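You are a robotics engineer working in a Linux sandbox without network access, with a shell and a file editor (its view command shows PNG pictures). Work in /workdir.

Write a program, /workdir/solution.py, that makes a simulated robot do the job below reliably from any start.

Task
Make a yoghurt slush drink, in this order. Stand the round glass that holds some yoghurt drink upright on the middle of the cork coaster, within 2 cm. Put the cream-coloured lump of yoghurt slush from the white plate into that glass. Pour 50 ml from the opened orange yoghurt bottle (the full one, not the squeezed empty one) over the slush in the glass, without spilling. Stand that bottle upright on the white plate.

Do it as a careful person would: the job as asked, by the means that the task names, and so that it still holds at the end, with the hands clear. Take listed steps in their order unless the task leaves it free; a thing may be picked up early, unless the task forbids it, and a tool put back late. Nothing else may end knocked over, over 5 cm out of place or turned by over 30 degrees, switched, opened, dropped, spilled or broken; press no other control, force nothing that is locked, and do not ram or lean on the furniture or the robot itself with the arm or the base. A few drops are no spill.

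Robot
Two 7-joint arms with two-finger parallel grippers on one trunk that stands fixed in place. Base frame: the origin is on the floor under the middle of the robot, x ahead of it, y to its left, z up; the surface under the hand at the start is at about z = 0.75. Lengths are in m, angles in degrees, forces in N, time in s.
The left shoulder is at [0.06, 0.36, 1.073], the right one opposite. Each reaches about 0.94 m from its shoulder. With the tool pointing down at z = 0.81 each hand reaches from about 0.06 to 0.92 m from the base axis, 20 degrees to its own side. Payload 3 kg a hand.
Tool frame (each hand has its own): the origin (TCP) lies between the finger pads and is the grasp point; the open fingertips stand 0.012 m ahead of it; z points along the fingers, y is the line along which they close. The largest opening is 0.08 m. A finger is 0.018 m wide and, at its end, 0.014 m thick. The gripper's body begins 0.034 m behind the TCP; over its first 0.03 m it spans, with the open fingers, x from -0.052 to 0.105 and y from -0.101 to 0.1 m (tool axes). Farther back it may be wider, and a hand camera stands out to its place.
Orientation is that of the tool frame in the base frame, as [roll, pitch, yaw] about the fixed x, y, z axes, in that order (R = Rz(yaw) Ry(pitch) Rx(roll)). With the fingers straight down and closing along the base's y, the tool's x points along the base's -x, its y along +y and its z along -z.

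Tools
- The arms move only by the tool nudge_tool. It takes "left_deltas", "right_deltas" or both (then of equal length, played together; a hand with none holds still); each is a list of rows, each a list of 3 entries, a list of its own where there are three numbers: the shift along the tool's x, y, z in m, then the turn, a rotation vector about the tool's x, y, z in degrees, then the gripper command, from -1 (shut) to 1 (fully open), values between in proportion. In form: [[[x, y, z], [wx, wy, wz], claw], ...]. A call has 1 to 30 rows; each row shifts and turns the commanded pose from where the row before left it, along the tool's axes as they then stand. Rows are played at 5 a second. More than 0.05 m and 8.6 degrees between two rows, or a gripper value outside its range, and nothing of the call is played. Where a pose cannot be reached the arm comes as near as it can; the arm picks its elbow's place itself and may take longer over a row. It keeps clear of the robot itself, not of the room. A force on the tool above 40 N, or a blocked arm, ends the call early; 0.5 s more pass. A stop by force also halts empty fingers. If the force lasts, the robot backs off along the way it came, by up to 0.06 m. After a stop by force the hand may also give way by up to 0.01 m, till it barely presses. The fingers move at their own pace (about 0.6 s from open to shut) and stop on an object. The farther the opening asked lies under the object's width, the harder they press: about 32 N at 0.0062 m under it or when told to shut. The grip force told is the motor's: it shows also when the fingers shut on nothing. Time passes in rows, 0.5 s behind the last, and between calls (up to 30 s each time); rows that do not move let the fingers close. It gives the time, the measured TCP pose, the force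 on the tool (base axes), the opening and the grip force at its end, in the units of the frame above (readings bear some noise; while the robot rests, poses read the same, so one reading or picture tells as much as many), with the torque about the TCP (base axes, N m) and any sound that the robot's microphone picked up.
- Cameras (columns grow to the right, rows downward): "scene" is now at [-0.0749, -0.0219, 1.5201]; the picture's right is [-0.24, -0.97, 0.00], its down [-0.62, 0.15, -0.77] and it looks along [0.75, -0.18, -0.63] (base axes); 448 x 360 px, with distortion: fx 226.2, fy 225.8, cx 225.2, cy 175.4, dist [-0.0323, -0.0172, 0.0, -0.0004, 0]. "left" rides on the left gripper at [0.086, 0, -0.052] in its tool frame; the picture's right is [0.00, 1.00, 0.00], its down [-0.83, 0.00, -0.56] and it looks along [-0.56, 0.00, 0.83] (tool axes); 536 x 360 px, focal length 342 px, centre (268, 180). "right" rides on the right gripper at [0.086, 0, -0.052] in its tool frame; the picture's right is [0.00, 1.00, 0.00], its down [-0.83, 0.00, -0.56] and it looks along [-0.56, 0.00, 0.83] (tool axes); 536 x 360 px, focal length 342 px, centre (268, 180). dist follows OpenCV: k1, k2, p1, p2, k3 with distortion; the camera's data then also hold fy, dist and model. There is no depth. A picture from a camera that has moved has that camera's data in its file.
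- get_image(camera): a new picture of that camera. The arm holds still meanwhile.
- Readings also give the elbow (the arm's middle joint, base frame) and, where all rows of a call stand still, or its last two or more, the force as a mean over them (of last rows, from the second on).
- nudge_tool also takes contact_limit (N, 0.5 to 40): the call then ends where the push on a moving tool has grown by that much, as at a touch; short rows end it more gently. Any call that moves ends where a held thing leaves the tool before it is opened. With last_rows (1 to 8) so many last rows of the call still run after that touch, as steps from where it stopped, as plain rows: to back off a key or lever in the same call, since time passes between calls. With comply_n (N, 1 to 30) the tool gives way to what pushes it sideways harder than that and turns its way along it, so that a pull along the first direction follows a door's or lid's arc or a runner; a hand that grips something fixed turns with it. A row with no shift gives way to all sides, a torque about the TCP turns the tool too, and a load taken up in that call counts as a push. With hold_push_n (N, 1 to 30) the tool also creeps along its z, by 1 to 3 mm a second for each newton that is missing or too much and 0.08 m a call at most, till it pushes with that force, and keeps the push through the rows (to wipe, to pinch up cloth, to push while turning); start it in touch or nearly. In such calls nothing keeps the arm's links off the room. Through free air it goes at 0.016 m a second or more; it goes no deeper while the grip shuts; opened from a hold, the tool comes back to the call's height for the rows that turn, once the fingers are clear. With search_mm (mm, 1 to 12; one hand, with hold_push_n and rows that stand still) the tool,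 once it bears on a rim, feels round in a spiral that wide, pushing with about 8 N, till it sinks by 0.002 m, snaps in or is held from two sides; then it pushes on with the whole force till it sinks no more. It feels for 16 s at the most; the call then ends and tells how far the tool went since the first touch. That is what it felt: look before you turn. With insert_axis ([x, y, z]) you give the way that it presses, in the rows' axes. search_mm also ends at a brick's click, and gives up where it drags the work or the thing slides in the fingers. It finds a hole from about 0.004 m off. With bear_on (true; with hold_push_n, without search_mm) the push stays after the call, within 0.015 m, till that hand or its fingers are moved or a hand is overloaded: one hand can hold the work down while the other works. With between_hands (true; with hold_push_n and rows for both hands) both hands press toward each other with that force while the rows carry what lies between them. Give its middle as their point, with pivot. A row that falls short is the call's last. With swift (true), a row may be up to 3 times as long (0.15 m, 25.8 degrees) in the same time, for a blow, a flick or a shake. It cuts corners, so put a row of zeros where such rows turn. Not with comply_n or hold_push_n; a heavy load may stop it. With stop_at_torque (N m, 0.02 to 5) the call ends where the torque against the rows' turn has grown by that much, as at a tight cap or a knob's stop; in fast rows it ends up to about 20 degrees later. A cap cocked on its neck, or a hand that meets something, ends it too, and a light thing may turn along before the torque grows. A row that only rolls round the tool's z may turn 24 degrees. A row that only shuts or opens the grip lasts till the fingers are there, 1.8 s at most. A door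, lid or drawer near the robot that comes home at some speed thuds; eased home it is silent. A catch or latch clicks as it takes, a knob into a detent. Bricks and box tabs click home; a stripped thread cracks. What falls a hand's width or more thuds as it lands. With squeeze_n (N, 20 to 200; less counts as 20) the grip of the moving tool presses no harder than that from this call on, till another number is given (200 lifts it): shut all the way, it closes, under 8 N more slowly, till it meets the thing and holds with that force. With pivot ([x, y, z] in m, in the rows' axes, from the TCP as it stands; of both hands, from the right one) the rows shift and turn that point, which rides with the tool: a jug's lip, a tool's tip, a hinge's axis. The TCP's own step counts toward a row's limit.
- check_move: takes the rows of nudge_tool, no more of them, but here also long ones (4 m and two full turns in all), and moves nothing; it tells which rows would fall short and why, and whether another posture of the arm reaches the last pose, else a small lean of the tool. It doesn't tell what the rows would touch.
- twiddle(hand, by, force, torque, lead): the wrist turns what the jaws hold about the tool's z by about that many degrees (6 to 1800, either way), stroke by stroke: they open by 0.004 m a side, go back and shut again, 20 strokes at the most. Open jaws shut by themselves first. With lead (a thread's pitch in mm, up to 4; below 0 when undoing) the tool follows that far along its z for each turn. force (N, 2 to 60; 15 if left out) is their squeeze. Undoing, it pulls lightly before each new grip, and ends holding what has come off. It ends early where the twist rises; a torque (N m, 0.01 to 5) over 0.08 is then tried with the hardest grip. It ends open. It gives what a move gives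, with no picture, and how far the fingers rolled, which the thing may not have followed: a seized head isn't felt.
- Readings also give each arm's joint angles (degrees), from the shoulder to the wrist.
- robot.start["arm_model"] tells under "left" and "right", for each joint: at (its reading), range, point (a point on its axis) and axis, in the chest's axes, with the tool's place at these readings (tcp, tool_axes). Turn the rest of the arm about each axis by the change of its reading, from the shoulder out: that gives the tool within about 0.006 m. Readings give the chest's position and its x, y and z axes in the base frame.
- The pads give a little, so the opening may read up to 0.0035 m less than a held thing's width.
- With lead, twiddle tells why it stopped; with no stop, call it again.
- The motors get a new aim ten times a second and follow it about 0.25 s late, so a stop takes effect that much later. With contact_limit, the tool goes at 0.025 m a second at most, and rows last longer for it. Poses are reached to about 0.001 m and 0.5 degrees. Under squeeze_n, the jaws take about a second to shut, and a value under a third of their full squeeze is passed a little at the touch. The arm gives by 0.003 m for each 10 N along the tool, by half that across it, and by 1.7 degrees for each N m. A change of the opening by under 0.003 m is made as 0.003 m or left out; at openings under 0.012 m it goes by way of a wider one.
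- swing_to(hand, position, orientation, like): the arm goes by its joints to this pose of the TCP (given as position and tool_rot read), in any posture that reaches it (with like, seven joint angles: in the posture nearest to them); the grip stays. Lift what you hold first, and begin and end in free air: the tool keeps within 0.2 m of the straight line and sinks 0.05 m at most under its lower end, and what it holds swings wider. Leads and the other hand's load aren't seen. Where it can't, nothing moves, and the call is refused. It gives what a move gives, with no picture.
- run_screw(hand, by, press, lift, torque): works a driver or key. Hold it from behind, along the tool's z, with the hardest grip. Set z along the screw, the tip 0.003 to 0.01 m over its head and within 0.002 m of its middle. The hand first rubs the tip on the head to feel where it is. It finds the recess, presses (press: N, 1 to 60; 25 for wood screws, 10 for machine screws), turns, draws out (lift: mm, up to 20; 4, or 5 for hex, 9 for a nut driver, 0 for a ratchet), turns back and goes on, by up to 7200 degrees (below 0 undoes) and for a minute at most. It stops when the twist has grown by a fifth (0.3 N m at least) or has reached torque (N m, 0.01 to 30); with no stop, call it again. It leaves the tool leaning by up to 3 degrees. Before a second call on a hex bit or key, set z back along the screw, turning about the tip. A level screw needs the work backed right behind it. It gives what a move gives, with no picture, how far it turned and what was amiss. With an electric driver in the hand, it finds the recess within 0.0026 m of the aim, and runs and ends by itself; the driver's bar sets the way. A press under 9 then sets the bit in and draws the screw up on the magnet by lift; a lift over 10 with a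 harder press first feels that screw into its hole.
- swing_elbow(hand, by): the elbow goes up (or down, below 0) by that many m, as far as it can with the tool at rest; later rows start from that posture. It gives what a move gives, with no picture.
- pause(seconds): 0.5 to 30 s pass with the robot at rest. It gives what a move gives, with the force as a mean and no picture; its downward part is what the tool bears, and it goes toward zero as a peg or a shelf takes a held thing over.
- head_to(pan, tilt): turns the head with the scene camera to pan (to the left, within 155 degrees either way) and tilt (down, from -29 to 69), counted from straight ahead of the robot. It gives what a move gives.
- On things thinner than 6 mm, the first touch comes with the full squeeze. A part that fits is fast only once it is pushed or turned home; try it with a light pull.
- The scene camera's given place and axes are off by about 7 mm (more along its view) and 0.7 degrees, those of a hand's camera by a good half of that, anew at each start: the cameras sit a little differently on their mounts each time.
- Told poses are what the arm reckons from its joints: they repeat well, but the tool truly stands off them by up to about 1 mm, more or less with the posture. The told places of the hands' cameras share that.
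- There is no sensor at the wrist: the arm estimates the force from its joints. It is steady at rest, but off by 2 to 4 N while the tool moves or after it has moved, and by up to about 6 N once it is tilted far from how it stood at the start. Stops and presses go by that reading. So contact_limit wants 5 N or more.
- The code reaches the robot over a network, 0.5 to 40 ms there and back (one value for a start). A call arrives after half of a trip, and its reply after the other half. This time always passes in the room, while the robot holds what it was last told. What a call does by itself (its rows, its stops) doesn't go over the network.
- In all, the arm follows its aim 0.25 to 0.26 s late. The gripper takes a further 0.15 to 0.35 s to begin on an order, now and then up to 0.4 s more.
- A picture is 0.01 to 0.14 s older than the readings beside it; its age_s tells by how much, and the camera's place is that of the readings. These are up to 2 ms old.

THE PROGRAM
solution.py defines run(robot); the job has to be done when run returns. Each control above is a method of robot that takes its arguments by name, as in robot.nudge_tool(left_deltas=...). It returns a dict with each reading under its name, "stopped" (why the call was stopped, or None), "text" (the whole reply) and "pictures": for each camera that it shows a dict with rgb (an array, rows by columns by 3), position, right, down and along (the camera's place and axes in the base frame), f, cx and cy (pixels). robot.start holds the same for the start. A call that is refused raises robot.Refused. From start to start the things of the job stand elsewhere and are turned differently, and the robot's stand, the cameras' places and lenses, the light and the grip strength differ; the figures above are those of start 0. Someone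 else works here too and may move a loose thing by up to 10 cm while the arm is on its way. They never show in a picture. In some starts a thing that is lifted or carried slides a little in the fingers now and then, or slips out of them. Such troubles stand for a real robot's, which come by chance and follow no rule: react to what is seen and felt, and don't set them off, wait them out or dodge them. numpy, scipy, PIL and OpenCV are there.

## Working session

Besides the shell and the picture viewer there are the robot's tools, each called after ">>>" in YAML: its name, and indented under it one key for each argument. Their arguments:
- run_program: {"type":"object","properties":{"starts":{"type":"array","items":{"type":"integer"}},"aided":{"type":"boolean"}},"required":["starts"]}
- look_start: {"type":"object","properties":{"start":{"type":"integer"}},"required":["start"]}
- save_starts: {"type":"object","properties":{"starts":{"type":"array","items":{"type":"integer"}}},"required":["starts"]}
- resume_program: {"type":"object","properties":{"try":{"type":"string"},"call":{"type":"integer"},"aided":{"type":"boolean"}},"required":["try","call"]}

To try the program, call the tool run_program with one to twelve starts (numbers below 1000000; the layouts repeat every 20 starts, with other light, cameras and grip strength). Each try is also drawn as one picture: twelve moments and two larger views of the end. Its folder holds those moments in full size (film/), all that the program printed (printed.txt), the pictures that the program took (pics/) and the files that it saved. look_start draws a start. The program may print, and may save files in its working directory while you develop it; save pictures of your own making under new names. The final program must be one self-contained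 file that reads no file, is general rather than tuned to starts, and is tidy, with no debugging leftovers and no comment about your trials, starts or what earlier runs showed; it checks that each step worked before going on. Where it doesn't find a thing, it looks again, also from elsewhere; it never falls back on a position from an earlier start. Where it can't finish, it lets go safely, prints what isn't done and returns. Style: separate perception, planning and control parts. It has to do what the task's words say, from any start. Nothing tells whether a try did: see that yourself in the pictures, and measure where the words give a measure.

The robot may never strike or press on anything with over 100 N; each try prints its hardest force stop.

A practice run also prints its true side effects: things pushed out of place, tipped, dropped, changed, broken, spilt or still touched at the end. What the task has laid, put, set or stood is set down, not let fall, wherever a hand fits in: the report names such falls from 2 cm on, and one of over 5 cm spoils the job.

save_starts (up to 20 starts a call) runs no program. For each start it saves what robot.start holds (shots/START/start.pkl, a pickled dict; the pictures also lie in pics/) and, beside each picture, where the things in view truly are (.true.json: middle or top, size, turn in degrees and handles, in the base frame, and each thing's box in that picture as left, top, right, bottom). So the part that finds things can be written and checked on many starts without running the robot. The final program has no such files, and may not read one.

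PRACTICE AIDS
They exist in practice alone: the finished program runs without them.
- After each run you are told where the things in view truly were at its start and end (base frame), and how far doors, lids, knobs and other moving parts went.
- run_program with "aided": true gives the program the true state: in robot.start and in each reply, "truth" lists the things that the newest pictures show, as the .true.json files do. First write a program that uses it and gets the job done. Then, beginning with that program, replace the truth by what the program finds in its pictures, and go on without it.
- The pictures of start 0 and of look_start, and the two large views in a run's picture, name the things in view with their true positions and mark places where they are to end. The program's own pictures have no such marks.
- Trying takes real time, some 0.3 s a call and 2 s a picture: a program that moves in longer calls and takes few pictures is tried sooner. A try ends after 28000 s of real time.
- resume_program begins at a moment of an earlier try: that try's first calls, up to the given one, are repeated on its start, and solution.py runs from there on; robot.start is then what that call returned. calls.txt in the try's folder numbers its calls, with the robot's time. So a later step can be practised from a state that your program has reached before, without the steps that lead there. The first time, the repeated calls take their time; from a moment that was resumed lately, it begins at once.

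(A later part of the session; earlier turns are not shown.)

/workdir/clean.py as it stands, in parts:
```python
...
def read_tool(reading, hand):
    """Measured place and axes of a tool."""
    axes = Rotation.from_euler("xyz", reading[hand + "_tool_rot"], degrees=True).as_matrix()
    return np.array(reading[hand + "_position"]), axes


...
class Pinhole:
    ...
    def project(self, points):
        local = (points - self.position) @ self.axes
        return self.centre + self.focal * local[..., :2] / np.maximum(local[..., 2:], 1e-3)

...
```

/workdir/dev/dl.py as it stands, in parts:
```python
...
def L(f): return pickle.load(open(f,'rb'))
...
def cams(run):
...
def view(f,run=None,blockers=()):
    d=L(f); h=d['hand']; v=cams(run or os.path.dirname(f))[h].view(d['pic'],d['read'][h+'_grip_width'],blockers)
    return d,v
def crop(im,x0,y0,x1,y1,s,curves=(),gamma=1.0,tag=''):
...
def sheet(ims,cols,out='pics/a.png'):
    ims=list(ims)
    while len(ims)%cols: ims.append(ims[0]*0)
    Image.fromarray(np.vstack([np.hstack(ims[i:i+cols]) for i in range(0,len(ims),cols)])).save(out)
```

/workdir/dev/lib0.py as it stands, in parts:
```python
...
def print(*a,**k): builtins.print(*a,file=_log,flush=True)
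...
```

>>> run_program:
  starts: [1,4,6,9,12,16,18,27]
  aided: true

```text
start 1: the program ran to its end; ended at 113 s after 73 calls; force stops 0; side effects: spilled 42 ml or g; yoghurt open is still touched; something was spilt; picture: runs/017_start1/film.png
truly, at the start (base frame, m): round glass middle [0.852, -0.109, 0.796], turned -90.0 degrees; coaster middle [0.35, 0.136, 0.753], turned -92.0 degrees; lump of yoghurt slush middle [0.49, -0.18, 0.777], turned -90.0 degrees; opened yoghurt bottle middle [0.784, 0.063, 0.799], turned -109.0 degrees; side plate middle [0.49, -0.18, 0.76], turned -90.0 degrees; syrup pump middle [0.918, 0.245, 0.959], slid to -0.0 (shut 0.0, open 0.013); foil lid of the white yoghurt bottle middle [0.879, 0.01, 0.846]; crumpled foil lid middle [0.751, 0.132, 0.753], turned -38.0 degrees; mug middle [0.57, 0.295, 0.797], turned 110.0 degrees; lid middle [0.735, 0.5, 0.981], turned -78.0 degrees; white yoghurt bottle middle [0.876, 0.009, 0.799], turned 110.0 degrees; blue ice cream ball middle [0.613, -0.37, 0.779], turned -10.0 degrees; vanilla syrup bottle middle [0.935, 0.245, 0.838], turned -90.0 degrees; foil lid of the frosted yoghurt bottle middle [0.939, -0.001, 0.846]; green ice cream ball middle [0.631, -0.338, 0.779], turned -50.0 degrees; foil lid of the dark blue yoghurt bottle middle [0.909, -0.048, 0.846]
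truly, at the end (base frame, m): round glass middle [0.852, -0.109, 0.796], turned -90.0 degrees; coaster middle [0.35, 0.136, 0.753], turned -92.0 degrees; lump of yoghurt slush middle [0.49, -0.18, 0.777], turned -90.0 degrees; opened yoghurt bottle middle [0.372, 0.048, 0.873], turned -19.0 degrees; side plate middle [0.49, -0.18, 0.76], turned -90.0 degrees; mug middle [0.57, 0.295, 0.797], turned 110.0 degrees; tall glass middle [0.59, 0.4, 0.825], turned -90.0 degrees
truly, parts that move: syrup pump slides from 0 (shut) to 13 (open) mm: -0 at the start, -0 to -0 on the way, -0 at the end

start 4: the program ran to its end; ended at 111 s after 73 calls; force stops 0; side effects: spilled 42 ml or g; yoghurt open is still touched; something was spilt; picture: runs/017_start4/film.png
truly, at the start (base frame, m): round glass middle [0.802, -0.009, 0.796], turned -90.0 degrees; coaster middle [0.649, -0.069, 0.753], turned 41.0 degrees; lump of yoghurt slush middle [0.44, -0.08, 0.777], turned -90.0 degrees; opened yoghurt bottle middle [0.617, 0.128, 0.799], turned 119.0 degrees; side plate middle [0.44, -0.08, 0.76], turned -90.0 degrees; green ice cream ball middle [0.618, -0.238, 0.779], turned -90.0 degrees; green ice cream ball middle [0.581, -0.238, 0.779], turned -50.0 degrees; blue ice cream ball middle [0.637, -0.271, 0.779], turned -130.0 degrees; green ice cream ball middle [0.618, -0.302, 0.779], turned -170.0 degrees; small bowl middle [0.6, -0.27, 0.773], turned -90.0 degrees; green ice cream ball middle [0.621, -0.258, 0.767], turned 30.0 degrees; green ice cream ball middle [0.6, -0.245, 0.767], turned 70.0 degrees; green ice cream ball middle [0.6, -0.27, 0.767], turned -90.0 degrees; blue ice cream ball middle [0.58, -0.258, 0.767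], turned 110.0 degrees; blue ice cream ball middle [0.621, -0.282, 0.767], turned -10.0 degrees; green ice cream ball middle [0.599, -0.295, 0.767], turned -50.0 degrees
truly, at the end (base frame, m): round glass middle [0.802, -0.009, 0.796], turned -90.0 degrees; coaster middle [0.649, -0.069, 0.753], turned 41.0 degrees; lump of yoghurt slush middle [0.44, -0.08, 0.777], turned -90.0 degrees; opened yoghurt bottle middle [0.563, -0.069, 0.874], turned 89.0 degrees; side plate middle [0.44, -0.08, 0.76], turned -90.0 degrees; green ice cream ball middle [0.581, -0.238, 0.779], turned -50.0 degrees; green ice cream ball middle [0.618, -0.238, 0.779], turned -90.0 degrees; green ice cream ball middle [0.6, -0.245, 0.767], turned 70.0 degrees; blue ice cream ball middle [0.58, -0.258, 0.767], turned 110.0 degrees; blue ice cream ball middle [0.563, -0.27, 0.779], turned -10.0 degrees; green ice cream ball middle [0.621, -0.258, 0.767], turned 30.0 degrees; small bowl middle [0.6, -0.27, 0.773], turned -90.0 degrees; green ice cream ball middle [0.6, -0.27, 0.767], turned -90.0 degrees; blue ice cream ball middle [0.637, -0.271, 0.779], turned -130.0 degrees; green ice cream ball middle [0.578, -0.283, 0.767], turned 150.0 degrees; blue ice cream ball middle [0.621, -0.282, 0.767], turned -10.0 degrees
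truly, parts that move: syrup pump slides from 0 (shut) to 13 (open) mm: -0 at the start, -0 to -0 on the way, -0 at the end

start 6: the program ran to its end; ended at 117 s after 76 calls; force stops 0; side effects: spilled 43 ml or g; yoghurt open is still touched; something was spilt; picture: runs/017_start6/film.png
truly, at the start (base frame, m): round glass middle [0.802, -0.109, 0.796], turned -90.0 degrees; coaster middle [0.368, 0.17, 0.753], turned -121.0 degrees; lump of yoghurt slush middle [0.44, -0.18, 0.777], turned -90.0 degrees; opened yoghurt bottle middle [0.779, 0.166, 0.799], turned 56.0 degrees; side plate middle [0.44, -0.18, 0.76], turned -90.0 degrees; green ice cream ball middle [0.581, -0.338, 0.779], turned -50.0 degrees; blue ice cream ball middle [0.563, -0.37, 0.779], turned -10.0 degrees; green ice cream ball middle [0.618, -0.338, 0.779], turned -90.0 degrees; blue ice cream ball middle [0.58, -0.358, 0.767], turned 110.0 degrees; green ice cream ball middle [0.6, -0.345, 0.767], turned 70.0 degrees; small bowl middle [0.6, -0.37, 0.773], turned -90.0 degrees; green ice cream ball middle [0.578, -0.383, 0.767], turned 150.0 degrees; green ice cream ball middle [0.6, -0.37, 0.767], turned -90.0 degrees; blue ice cream ball middle [0.637, -0.371, 0.779], turned -130.0 degrees; green ice cream ball middle [0.621, -0.358, 0.767], turned 30.0 degrees; mug middle [0.52, 0.295, 0.797], turned 110.0 degrees
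truly, at the end (base frame, m): round glass middle [0.802, -0.109, 0.796], turned -90.0 degrees; coaster middle [0.368, 0.17, 0.753], turned -121.0 degrees; lump of yoghurt slush middle [0.44, -0.18, 0.777], turned -90.0 degrees; opened yoghurt bottle middle [0.39, 0.089, 0.874], turned 87.0 degrees; side plate middle [0.44, -0.18, 0.76], turned -90.0 degrees; mug middle [0.52, 0.295, 0.797], turned 110.0 degrees; tall glass middle [0.54, 0.4, 0.825], turned -90.0 degrees
truly, parts that move: syrup pump slides from 0 (shut) to 13 (open) mm: -0 at the start, -0 to -0 on the way, -0 at the end; cold key of the frother slides from 0 (shut) to 2 (open) mm: -0 at the start, -0 to -0 on the way, -0 at the end

start 9: the program ran to its end; ended at 134 s after 94 calls; force stops 0; side effects: spilled 43 ml or g; yoghurt open is still touched; something was spilt; picture: runs/017_start9/film.png
truly, at the start (base frame, m): round glass middle [0.802, -0.059, 0.796], turned -90.0 degrees; coaster middle [0.473, 0.099, 0.753], turned -56.0 degrees; lump of yoghurt slush middle [0.44, -0.13, 0.777], turned -90.0 degrees; opened yoghurt bottle middle [0.661, 0.357, 0.799], turned 57.0 degrees; side plate middle [0.44, -0.13, 0.76], turned -90.0 degrees; mug middle [0.52, 0.345, 0.797], turned 110.0 degrees; lid middle [0.685, 0.55, 0.981], turned -78.0 degrees; tall glass middle [0.54, 0.45, 0.825], turned -90.0 degrees; syrup pump middle [0.868, 0.295, 0.959], slid to -0.0 (shut 0.0, open 0.013); paper straw middle [0.523, 0.531, 0.858], turned -84.0 degrees; paper straw middle [0.535, 0.535, 0.858], turned -50.0 degrees; paper straw middle [0.55, 0.557, 0.858], turned -14.0 degrees; crumpled foil lid middle [0.701, 0.182, 0.753], turned -38.0 degrees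; paper straw middle [0.548, 0.571, 0.858], turned 15.0 degrees; milk carton middle [0.685, 0.55, 0.866], turned -78.0 degrees; paper straw middle [0.542, 0.582, 0.858], turned 48.0 degrees
truly, at the end (base frame, m): round glass middle [0.802, -0.059, 0.796], turned -90.0 degrees; coaster middle [0.473, 0.099, 0.753], turned -56.0 degrees; lump of yoghurt slush middle [0.44, -0.13, 0.777], turned -90.0 degrees; opened yoghurt bottle middle [0.427, 0.023, 0.873], turned 51.0 degrees; side plate middle [0.44, -0.13, 0.76], turned -90.0 degrees; mug middle [0.52, 0.345, 0.797], turned 110.0 degrees; green ice cream ball middle [0.581, -0.288, 0.779], turned -50.0 degrees; green ice cream ball middle [0.618, -0.288, 0.779], turned -90.0 degrees; green ice cream ball middle [0.6, -0.295, 0.767], turned 70.0 degrees; blue ice cream ball middle [0.563, -0.32, 0.779], turned -10.0 degrees; blue ice cream ball middle [0.58, -0.308, 0.767], turned 110.0 degrees; small bowl middle [0.6, -0.32, 0.773], turned -90.0 degrees; foil lid of the white yoghurt bottle middle [0.829, 0.06, 0.846]; green ice cream ball middle [0.621, -0.308, 0.767], turned 30.0 degrees; green ice cream ball middle [0.6, -0.32, 0.767], turned -90.0 degrees; green ice cream ball middle [0.578, -0.333, 0.767], turned 150.0 degrees
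truly, parts that move: syrup pump slides from 0 (shut) to 13 (open) mm: -0 at the start, -0 to -0 on the way, -0 at the end; cold key of the frother slides from 0 (shut) to 2 (open) mm: -0 at the start, -0 to -0 on the way, -0 at the end; hot key of the frother slides from 0 (shut) to 2 (open) mm: -0 at the start, -0 to -0 on the way, -0 at the end

start 12: the program ran to its end; ended at 108 s after 73 calls; force stops 0; side effects: spilled 44 ml or g; yoghurt open is still touched; something was spilt; picture: runs/017_start12/film.png
truly, at the start (base frame, m): round glass middle [0.802, -0.109, 0.796], turned -90.0 degrees; coaster middle [0.4, 0.115, 0.753], turned 80.0 degrees; lump of yoghurt slush middle [0.44, -0.18, 0.777], turned -90.0 degrees; opened yoghurt bottle middle [0.623, 0.208, 0.799], turned -136.0 degrees; side plate middle [0.44, -0.18, 0.76], turned -90.0 degrees; syrup pump middle [0.868, 0.245, 0.959], slid to -0.0 (shut 0.0, open 0.013); lid middle [0.685, 0.5, 0.981], turned -78.0 degrees; blue ice cream ball middle [0.563, -0.37, 0.779], turned -10.0 degrees; green ice cream ball middle [0.581, -0.338, 0.779], turned -50.0 degrees; green ice cream ball middle [0.618, -0.402, 0.779], turned -170.0 degrees; green ice cream ball middle [0.618, -0.338, 0.779], turned -90.0 degrees; blue ice cream ball middle [0.637, -0.371, 0.779], turned -130.0 degrees; small bowl middle [0.6, -0.37, 0.773], turned -90.0 degrees; green ice cream ball middle [0.578, -0.383, 0.767], turned 150.0 degrees; blue ice cream ball middle [0.58, -0.358, 0.767], turned 110.0 degrees; green ice cream ball middle [0.6, -0.37, 0.767], turned -90.0 degrees
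truly, at the end (base frame, m): round glass middle [0.802, -0.109, 0.796], turned -90.0 degrees; coaster middle [0.4, 0.115, 0.753], turned 80.0 degrees; lump of yoghurt slush middle [0.44, -0.18, 0.777], turned -90.0 degrees; opened yoghurt bottle middle [0.442, 0.039, 0.874], turned -120.0 degrees; side plate middle [0.44, -0.18, 0.76], turned -90.0 degrees; mug middle [0.52, 0.295, 0.797], turned 110.0 degrees; tall glass middle [0.54, 0.4, 0.825], turned -90.0 degrees; green ice cream ball middle [0.581, -0.338, 0.779], turned -50.0 degrees; foil lid of the dark blue yoghurt bottle middle [0.859, -0.048, 0.846]; green ice cream ball middle [0.618, -0.338, 0.779], turned -90.0 degrees; dark blue yoghurt bottle middle [0.856, -0.048, 0.799], turned 99.0 degrees; green ice cream ball middle [0.6, -0.345, 0.767], turned 70.0 degrees; blue ice cream ball middle [0.58, -0.358, 0.767], turned 110.0 degrees; blue ice cream ball middle [0.563, -0.37, 0.779], turned -10.0 degrees
truly, parts that move: syrup pump slides from 0 (shut) to 13 (open) mm: -0 at the start, -0 to -0 on the way, -0 at the end; cold key of the frother slides from 0 (shut) to 2 (open) mm: -0 at the start, -0 to -0 on the way, -0 at the end; hot key of the frother slides from 0 (shut) to 2 (open) mm: -0 at the start, -0 to -0 on the way, -0 at the end

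start 16: the program crashed; ended at 108 s after 69 calls; force stops 0; side effects: yoghurt open tipped; spilled 95 ml or g; something was spilt; picture: runs/017_start16/film.png
truly, at the start (base frame, m): round glass middle [0.802, -0.109, 0.796], turned -90.0 degrees; coaster middle [0.633, -0.148, 0.753], turned 30.0 degrees; lump of yoghurt slush middle [0.44, -0.18, 0.777], turned -90.0 degrees; opened yoghurt bottle middle [0.674, 0.394, 0.799], turned -175.0 degrees; side plate middle [0.44, -0.18, 0.76], turned -90.0 degrees; syrup pump middle [0.868, 0.245, 0.959], slid to -0.0 (shut 0.0, open 0.013); green ice cream ball middle [0.581, -0.338, 0.779], turned -50.0 degrees; blue ice cream ball middle [0.563, -0.37, 0.779], turned -10.0 degrees; green ice cream ball middle [0.618, -0.338, 0.779], turned -90.0 degrees; blue ice cream ball middle [0.58, -0.358, 0.767], turned 110.0 degrees; blue ice cream ball middle [0.637, -0.371, 0.779], turned -130.0 degrees; green ice cream ball middle [0.6, -0.345, 0.767], turned 70.0 degrees; small bowl middle [0.6, -0.37, 0.773], turned -90.0 degrees; green ice cream ball middle [0.618, -0.402, 0.779], turned -170.0 degrees; green ice cream ball middle [0.578, -0.383, 0.767], turned 150.0 degrees; green ice cream ball middle [0.6, -0.37, 0.767], turned -90.0 degrees
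truly, at the end (base frame, m): round glass middle [0.802, -0.109, 0.796], turned -90.0 degrees; coaster middle [0.633, -0.149, 0.753], turned 30.0 degrees; lump of yoghurt slush middle [0.44, -0.18, 0.777], turned -90.0 degrees; opened yoghurt bottle middle [0.605, -0.179, 0.778], turned 134.0 degrees; side plate middle [0.44, -0.18, 0.76], turned -90.0 degrees; green ice cream ball middle [0.618, -0.338, 0.779], turned -90.0 degrees; green ice cream ball middle [0.581, -0.338, 0.779], turned -50.0 degrees; green ice cream ball middle [0.6, -0.345, 0.767], turned 70.0 degrees; green ice cream ball middle [0.621, -0.358, 0.767], turned 30.0 degrees; blue ice cream ball middle [0.58, -0.358, 0.767], turned 110.0 degrees; blue ice cream ball middle [0.563, -0.37, 0.779], turned -10.0 degrees; blue ice cream ball middle [0.637, -0.371, 0.779], turned -130.0 degrees; small bowl middle [0.6, -0.37, 0.773], turned -90.0 degrees; green ice cream ball middle [0.6, -0.37, 0.767], turned -90.0 degrees; blue ice cream ball middle [0.621, -0.382, 0.767], turned -10.0 degrees; green ice cream ball middle [0.578, -0.383, 0.767], turned 150.0 degrees
truly, parts that move: syrup pump slides from 0 (shut) to 13 (open) mm: -0 at the start, -0 to -0 on the way, -0 at the end; blender drive turns from 0 (shut) to 180 (open) degrees: -0 at the start, -0 to -0 on the way, -0 at the end; cold key of the frother slides from 0 (shut) to 2 (open) mm: -0 at the start, -0 to -0 on the way, -0 at the end; hot key of the frother slides from 0 (shut) to 2 (open) mm: -0 at the start, -0 to -0 on the way, -0 at the end
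Traceback (most recent call last):
  File "solution.py", line 1360, in run
    j.arm._play(np.array([P(a) for a in np.linspace(20, 63, 16)[1:]]))
    ~~~~~~~~~~~^^^^^^^^^^^^^^^^^^^^^^^^^^^^^^^^^^^^^^^^^^^^^^^^^^^^^^^
  File "solution.py", line 903, in _play
    raise Setback(f"the {self.hand} arm did not get through a move ({stopped or 'it fell short'})")
<run_path>.Setback: the left arm did not get through a move (stopped in row 14 (left hand): the held thing left the tool; the commanded pose is now the measured one)

start 18: the program ran to its end; ended at 121 s after 75 calls; force stops 0; side effects: spilled 41 ml or g; yoghurt open is still touched; something was spilt; picture: runs/017_start18/film.png
truly, at the start (base frame, m): round glass middle [0.802, -0.009, 0.796], turned -90.0 degrees; coaster middle [0.296, 0.117, 0.753], turned 84.0 degrees; lump of yoghurt slush middle [0.44, -0.08, 0.777], turned -90.0 degrees; opened yoghurt bottle middle [0.519, 0.135, 0.799], turned -91.0 degrees; side plate middle [0.44, -0.08, 0.76], turned -90.0 degrees; mug middle [0.52, 0.395, 0.797], turned 110.0 degrees; syrup pump middle [0.868, 0.345, 0.959], slid to -0.0 (shut 0.0, open 0.013); lid middle [0.685, 0.6, 0.981], turned -78.0 degrees; tall glass middle [0.54, 0.5, 0.825], turned -90.0 degrees; crumpled foil lid middle [0.701, 0.232, 0.753], turned -38.0 degrees; green ice cream ball middle [0.581, -0.238, 0.779], turned -50.0 degrees; green ice cream ball middle [0.618, -0.238, 0.779], turned -90.0 degrees; blue ice cream ball middle [0.563, -0.27, 0.779], turned -10.0 degrees; paper straw middle [0.548, 0.621, 0.858], turned 15.0 degrees; blue ice cream ball middle [0.637, -0.271, 0.779], turned -130.0 degrees; milk carton middle [0.685, 0.6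, 0.866], turned -78.0 degrees
truly, at the end (base frame, m): round glass middle [0.802, -0.009, 0.796], turned -90.0 degrees; coaster middle [0.296, 0.117, 0.753], turned 84.0 degrees; lump of yoghurt slush middle [0.44, -0.08, 0.777], turned -90.0 degrees; opened yoghurt bottle middle [0.383, 0.117, 0.876], turned -151.0 degrees; side plate middle [0.44, -0.08, 0.76], turned -90.0 degrees; mug middle [0.52, 0.395, 0.797], turned 110.0 degrees; tall glass middle [0.54, 0.5, 0.825], turned -90.0 degrees
truly, parts that move: syrup pump slides from 0 (shut) to 13 (open) mm: -0 at the start, -0 to -0 on the way, -0 at the end; cold key of the frother slides from 0 (shut) to 2 (open) mm: -0 at the start, -0 to -0 on the way, -0 at the end

start 27: the program ran to its end; ended at 114 s after 75 calls; force stops 0; side effects: spilled 43 ml or g; yoghurt open is still touched; something was spilt; picture: runs/017_start27/film.png
truly, at the start (base frame, m): round glass middle [0.802, -0.009, 0.796], turned -90.0 degrees; coaster middle [0.556, 0.094, 0.753], turned -130.0 degrees; lump of yoghurt slush middle [0.44, -0.08, 0.777], turned -90.0 degrees; opened yoghurt bottle middle [0.744, 0.119, 0.799], turned -90.0 degrees; side plate middle [0.44, -0.08, 0.76], turned -90.0 degrees; syrup pump middle [0.868, 0.345, 0.959], slid to -0.0 (shut 0.0, open 0.013); blue ice cream ball middle [0.563, -0.27, 0.779], turned -10.0 degrees; green ice cream ball middle [0.581, -0.238, 0.779], turned -50.0 degrees; green ice cream ball middle [0.618, -0.238, 0.779], turned -90.0 degrees; blue ice cream ball middle [0.58, -0.258, 0.767], turned 110.0 degrees; green ice cream ball middle [0.578, -0.283, 0.767], turned 150.0 degrees; green ice cream ball middle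 [0.618, -0.302, 0.779], turned -170.0 degrees; small bowl middle [0.6, -0.27, 0.773], turned -90.0 degrees; green ice cream ball middle [0.6, -0.245, 0.767], turned 70.0 degrees; green ice cream ball middle [0.6, -0.27, 0.767], turned -90.0 degrees; blue ice cream ball middle [0.637, -0.271, 0.779], turned -130.0 degrees
truly, at the end (base frame, m): round glass middle [0.802, -0.009, 0.796], turned -90.0 degrees; coaster middle [0.556, 0.094, 0.753], turned -130.0 degrees; lump of yoghurt slush middle [0.44, -0.08, 0.777], turned -90.0 degrees; opened yoghurt bottle middle [0.511, 0.021, 0.875], turned -61.0 degrees; side plate middle [0.44, -0.08, 0.76], turned -90.0 degrees; green ice cream ball middle [0.581, -0.238, 0.779], turned -50.0 degrees; green ice cream ball middle [0.618, -0.238, 0.779], turned -90.0 degrees; green ice cream ball middle [0.6, -0.245, 0.767], turned 70.0 degrees; blue ice cream ball middle [0.58, -0.258, 0.767], turned 110.0 degrees; blue ice cream ball middle [0.563, -0.27, 0.779], turned -10.0 degrees; green ice cream ball middle [0.621, -0.258, 0.767], turned 30.0 degrees; small bowl middle [0.6, -0.27, 0.773], turned -90.0 degrees; green ice cream ball middle [0.6, -0.27, 0.767], turned -90.0 degrees; green ice cream ball middle [0.578, -0.283, 0.767], turned 150.0 degrees; blue ice cream ball middle [0.637, -0.271, 0.779], turned -130.0 degrees; white yoghurt bottle middle [0.826, 0.109, 0.799], turned 110.0 degrees
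truly, parts that move: syrup pump slides from 0 (shut) to 13 (open) mm: -0 at the start, -0 to -0 on the way, -0 at the end
```

```bash
cd /workdir; for s in 1 4 6 9 12 16 18 27; do echo == $s; grep -E "^PLAN|setback" runs/017_start$s/log.txt | tail -2 | cut -c1-100; grep -E " [lr] n" runs/017_start$s/log.txt | awk '{for(i=1;i<=NF;i++) if($i=="w") printf "%s ", $(i+1)}' | tr ' ' '\n' | uniq -c | tr '\n' ' ' | tr -s ' '; echo; done; tail -14 runs/017_start16/log.txt | cut -c1-200; grep -B3 -A3 setback runs/017_start9/log.txt | cut -c1-200
```

```text
== 1
PLAN left (1.86, [[-345.0, 46.0], [-255.0, 46.0]], 'z', array([0.95 , 0.981, 0.981])) 22:25:35
PLAN left (1.52, [[-255.0, 46.0]], 'z', array([0.868, 0.954, 0.954])) 22:26:03
 29 0.08 7 0.0425 
== 4
PLAN left (0.95, [[-330.0, 38.0], [-360.0, 38.0]], 'z', array([0.95 , 0.967, 0.967])) 22:26:00
PLAN left (0.73, [[-360.0, 38.0]], 'z', array([0.868, 0.954, 0.954])) 22:26:27
 29 0.0801 6 0.0429 1 0.0426 
== 6
PLAN left (1.65, [[75.0, 46.0], [90.0, 46.0]], 'z', array([0.95 , 0.981, 0.981])) 22:25:37
PLAN left (1.38, [[105.0, 46.0]], 'z', array([0.868, 0.954, 0.954])) 22:26:07
 32 0.0801 7 0.0432 
== 9
PLAN left (3.76, [[-300.0, 46.0], [-300.0, 46.0]], 'z', array([1.077, 0.981, 0.981])) 22:26:07
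PLAN left (1.17, [[-300.0, 46.0]], 'z', array([0.97 , 0.97 , 0.954])) 22:26:36
 29 0.08 1 0.0424 1 0.0272 7 0.08 9 0.0424 
== 12
PLAN left (1.04, [[105.0, 38.0], [120.0, 38.0]], 'z', array([0.95 , 0.967, 0.967])) 22:25:40
PLAN left (0.79, [[120.0, 38.0]], 'z', array([0.868, 0.954, 0.954])) 22:26:09
 29 0.08 7 0.0428 
== 16
PLAN left (4.74, [[105.0, 46.0], [45.0, 46.0]], 'z', array([0.95 , 0.981, 0.981])) 22:25:53
PLAN left (3.07, [[45.0, 46.0]], 'z', array([0.92 , 0.954, 0.954])) 22:26:18
 30 0.0801 4 0.0426 3 0.0424 1 0.0312 
== 18
PLAN left (2.36, [[240.0, 30.0], [180.0, 30.0]], 'z', array([1.2 , 0.95, 0.95])) 22:26:06
PLAN left (2.05, [[180.0, 30.0]], 'z', array([0.868, 0.954, 0.954])) 22:26:35
 30 0.0799 7 0.0426 
== 27
PLAN left (1.06, [[30.0, 38.0], [60.0, 38.0]], 'z', array([0.95 , 0.967, 0.967])) 22:25:35
PLAN left (0.79, [[60.0, 38.0]], 'z', array([0.97 , 0.97 , 0.954])) 22:26:03
 29 0.08 7 0.043 2 0.0428 
    t80.5 l n5 [0.6782, 0.3692, 0.8784] w 0.0801 F [1.2, -1.3, 1.9] q [26, 39, -20, 97, -30, 68, -50] 
  p21 spot opened bottle 0.012 (0.78, array([0.673, 0.393, 0.75 ]), array([-0.9, -1.3]))
    t84.1 l n15 [0.6725, 0.3921, 0.8293] w 0.0801 F [0.8, -1.1, 2.1] q [24, 43, -20, 99, -30, 63, -48] 
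    t86.8 l n3 [0.6719, 0.3921, 0.8292] w 0.0426 F [1.0, -1.3, 1.6] q [24, 43, -20, 98, -30, 63, -48] 
    t89.9 l n5 [0.6728, 0.3928, 0.8674] w 0.0426 F [-0.2, 0.4, -0.4] q [24, 39, -20, 99, -31, 66, -50] 
  plans left n=1 0.1s 3.07
PLAN left (3.07, [[45.0, 46.0]], 'z', array([0.92 , 0.954, 0.954])) 22:26:18
    t91.7 l n6 [0.6717, 0.3919, 0.9201] w 0.0426 F [1.5, -1.8, -1.5] q [26, 33, -22, 100, -31, 70, -52] 
    t95.8 l n18 [0.6214, 0.0906, 0.9369] w 0.0426 F [0.6, -0.5, 0.4] q [45, 32, -10, 97, -37, 74, -51] 
    t99.9 l n18 [0.5694, -0.2106, 0.9548] w 0.0424 F [1.8, -1.2, -0.4] q [59, 57, -2, 52, -42, 85, -68] 
    t101.4 l n5 [0.5709, -0.2112, 0.9031] w 0.0424 F [1.2, -1.1, 0.5] q [59, 62, -2, 51, -42, 82, -65] 
held 22
    t105.2 l n6 [0.601, -0.1805, 0.8935] w 0.0424 F [0.7, -1.0, -0.1] q [46, 54, 6, 63, -31, 69, -72] 
    t108.2 l n15 [0.6001, -0.1819, 0.8717] w 0.0312 F [-0.1, -1.3, 0.2] q [27, 57, 24, 65, -8, 62, -90] stopped in row 14 (left hand): the held thing left the tool; the commanded pose is now the measu
    t81.2 l n15 [0.6611, 0.3583, 0.8286] w 0.08 F [1.5, -1.6, -3.7] q [16, 29, -14, 121, -90, 26, -46] 
    t83.5 l n3 [0.6612, 0.3584, 0.8286] w 0.0424 F [1.4, -1.7, -3.6] q [16, 29, -14, 121, -90, 26, -46] 
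    t86.1 l n5 [0.6607, 0.3573, 0.8683] w 0.0272 F [1.0, -4.6, -3.5] q [16, 24, -14, 124, -86, 27, -52] stopped in row 5 (left hand): the held thing left the tool; the commanded pose is now the measur
setback the left arm did not get through a move (stopped in row 5 (left hand): the held thing left the tool; the commanded pose is now the measured one)
    t89.8 l n3 [0.6607, 0.3576, 0.8682] w 0.08 F [0.8, -3.9, -3.2] q [16, 24, -14, 124, -86, 27, -52] 
    t92.1 l n4 [0.6607, 0.3569, 0.9286] w 0.08 F [-0.2, -2.3, -3.8] q [15, 16, -12, 126, -78, 29, -62] 
  plans left n=35 0.0s 0.07
```

```bash
cd /workdir; cat > dev/b3.py <<'E'
from dl import *
for s in (1,4,6,9,12,16,18,27):
    out=[]
    for f in sorted(glob.glob(f'runs/017_start{s}/p[0-9][0-9].pkl'))[16:]:
        d=L(f)
        if d['load']:
            place,axes=S.read_tool(d['read'],d['hand']); t=d['truth']['opened yoghurt bottle']
            pitch=np.degrees(np.arctan2(-axes[2,2],axes[2,0]))
            c=axes.T@(np.array(t['centre'])-place)
            out.append(f"{f[-7:-4]} p{pitch:.0f} t{t['tilt']} {(c*1e3).round(1)}")
    print(s,*out,sep=' | ')
E
python dev/b3.py; grep -i -o "slip[^;]*\|slid[^;]*" runs/017_start16/calls.txt | head; ls runs/017_start16/film
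```

```text
1 | p23 p46 t1 [-22.7   0.2  20.8] | p24 p66 t20 [-22.2   0.7  20.9] | p25 p109 t63 [-21.9   0.9  21.2] | p26 p46 t1 [-22.6   0.3  21.2]
4 | p23 p38 t0 [-21.2   0.2  20.8] | p24 p58 t20 [-21.4  -0.3  21. ] | p25 p101 t63 [-21.2   0.   19.9] | p26 p38 t1 [-21.6   0.1  20.8]
6 | p23 p46 t1 [-20.8  -0.1  21.8] | p24 p66 t20 [-20.7   0.3  22.2] | p25 p109 t63 [-21.    0.1  22.3] | p26 p46 t0 [-20.6  -0.   22.4]
9 | p27 p46 t0 [-21.5   0.1  21.3] | p28 p66 t20 [-22.   -0.1  21. ] | p29 p109 t63 [-21.8  -0.6  21.3] | p30 p46 t1 [-22.6   0.1  21.2]
12 | p23 p38 t1 [-23.1   0.1  18.2] | p24 p58 t20 [-23.2   0.3  19.1] | p25 p101 t63 [-22.5   0.7  18.3] | p26 p38 t0 [-23.7  -0.2  18.8]
16 | p22 p46 t1 [-41.5  -0.2  45.4] | p23 p66 t19 [-42.    0.1  45.5]
18 | p23 p30 t0 [-24.5   0.3  14.8] | p24 p50 t20 [-24.3   0.4  14.2] | p25 p93 t63 [-24.9  -0.   14.6] | p26 p30 t0 [-24.4   0.   14.6]
27 | p23 p38 t0 [-22.2  -0.5  19.9] | p24 p58 t20 [-21.5  -0.6  19.2] | p25 p101 t63 [-21.1   0.2  18.7] | p26 p38 t1 [-21.2   0.4  19.6]
00_0s.png
01_12s.png
02_18s.png
03_30s.png
04_41s.png
05_47s.png
06_62s.png
07_68s.png
08_81s.png
09_96s.png
10_101s.png
11_108s.png
```

```bash
cd /workdir; cat > dev/b4.py <<'E'
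from dl import *
ims=[]
for s in (1,4,6,9,12,16,18,27):
    row=[]
    for n in range(16,21):
        d,v=view(f'runs/017_start{s}/p{n}.pkl')
        if 'pick' in d['by'] : row.append(np.zeros((160,200,3),np.uint8)); continue
        t=d['truth']['opened yoghurt bottle']; c=np.array(t['centre'])+[0,0,0.048]; q=v.project(c).astype(int)
        row.append(crop(d['pic']['rgb'],q[0]-62,q[1]-50,q[0]+63,q[1]+50,1.6,tag=f'{s} p{n}'))
    ims+=row
sheet(ims,5)
E
python dev/b4.py
```

```text
(no output)
```

View /workdir/pics/a.png

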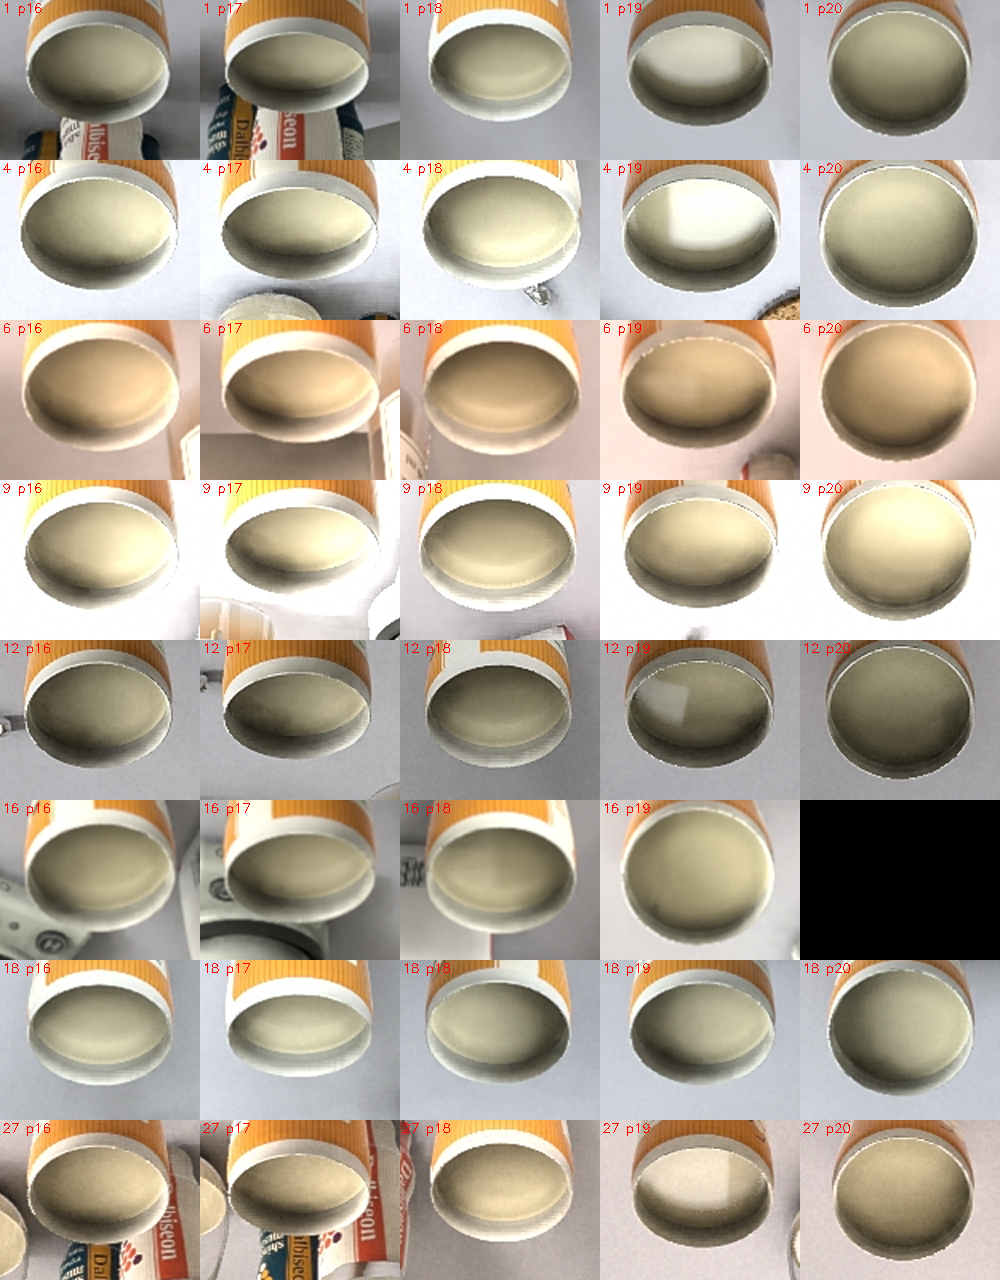

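```bash
cd /workdir; cat > dev/b5.py <<'E'
from dl import *
ims=[]
for s,a,b in ((1,23,26),(4,23,26),(6,23,26),(9,27,30),(12,23,26),(16,22,23),(18,23,26),(27,23,26)):
    for n,f in ((a,0),(b,0),(b,1),(17,2)):
        d=L(f'runs/017_start{s}/p{n}.pkl'); c=cams(f'runs/017_start{s}')['left']; v=c.view(d['pic'],0.3)
        if f==2:
            t=d['truth']['opened yoghurt bottle']; q=v.project(np.array(t['centre'])+[0,0,0.048]).astype(int)
            ims.append(crop(np.nan_to_num(v.fields['warm']*1500+40),q[0]-60,q[1]-30,q[0]+60,q[1]+35,2.6,tag=f'{s} p{n}'))
        else: ims.append(crop(np.nan_to_num(v.fields['warm']*1500+40) if f else d['pic']['rgb'],148,230,388,360,1.3,gamma=1 if f else 0.7,tag=f'{s} p{n}'))
sheet(ims,4)
E
python dev/b5.py
```

```text
(no output)
```

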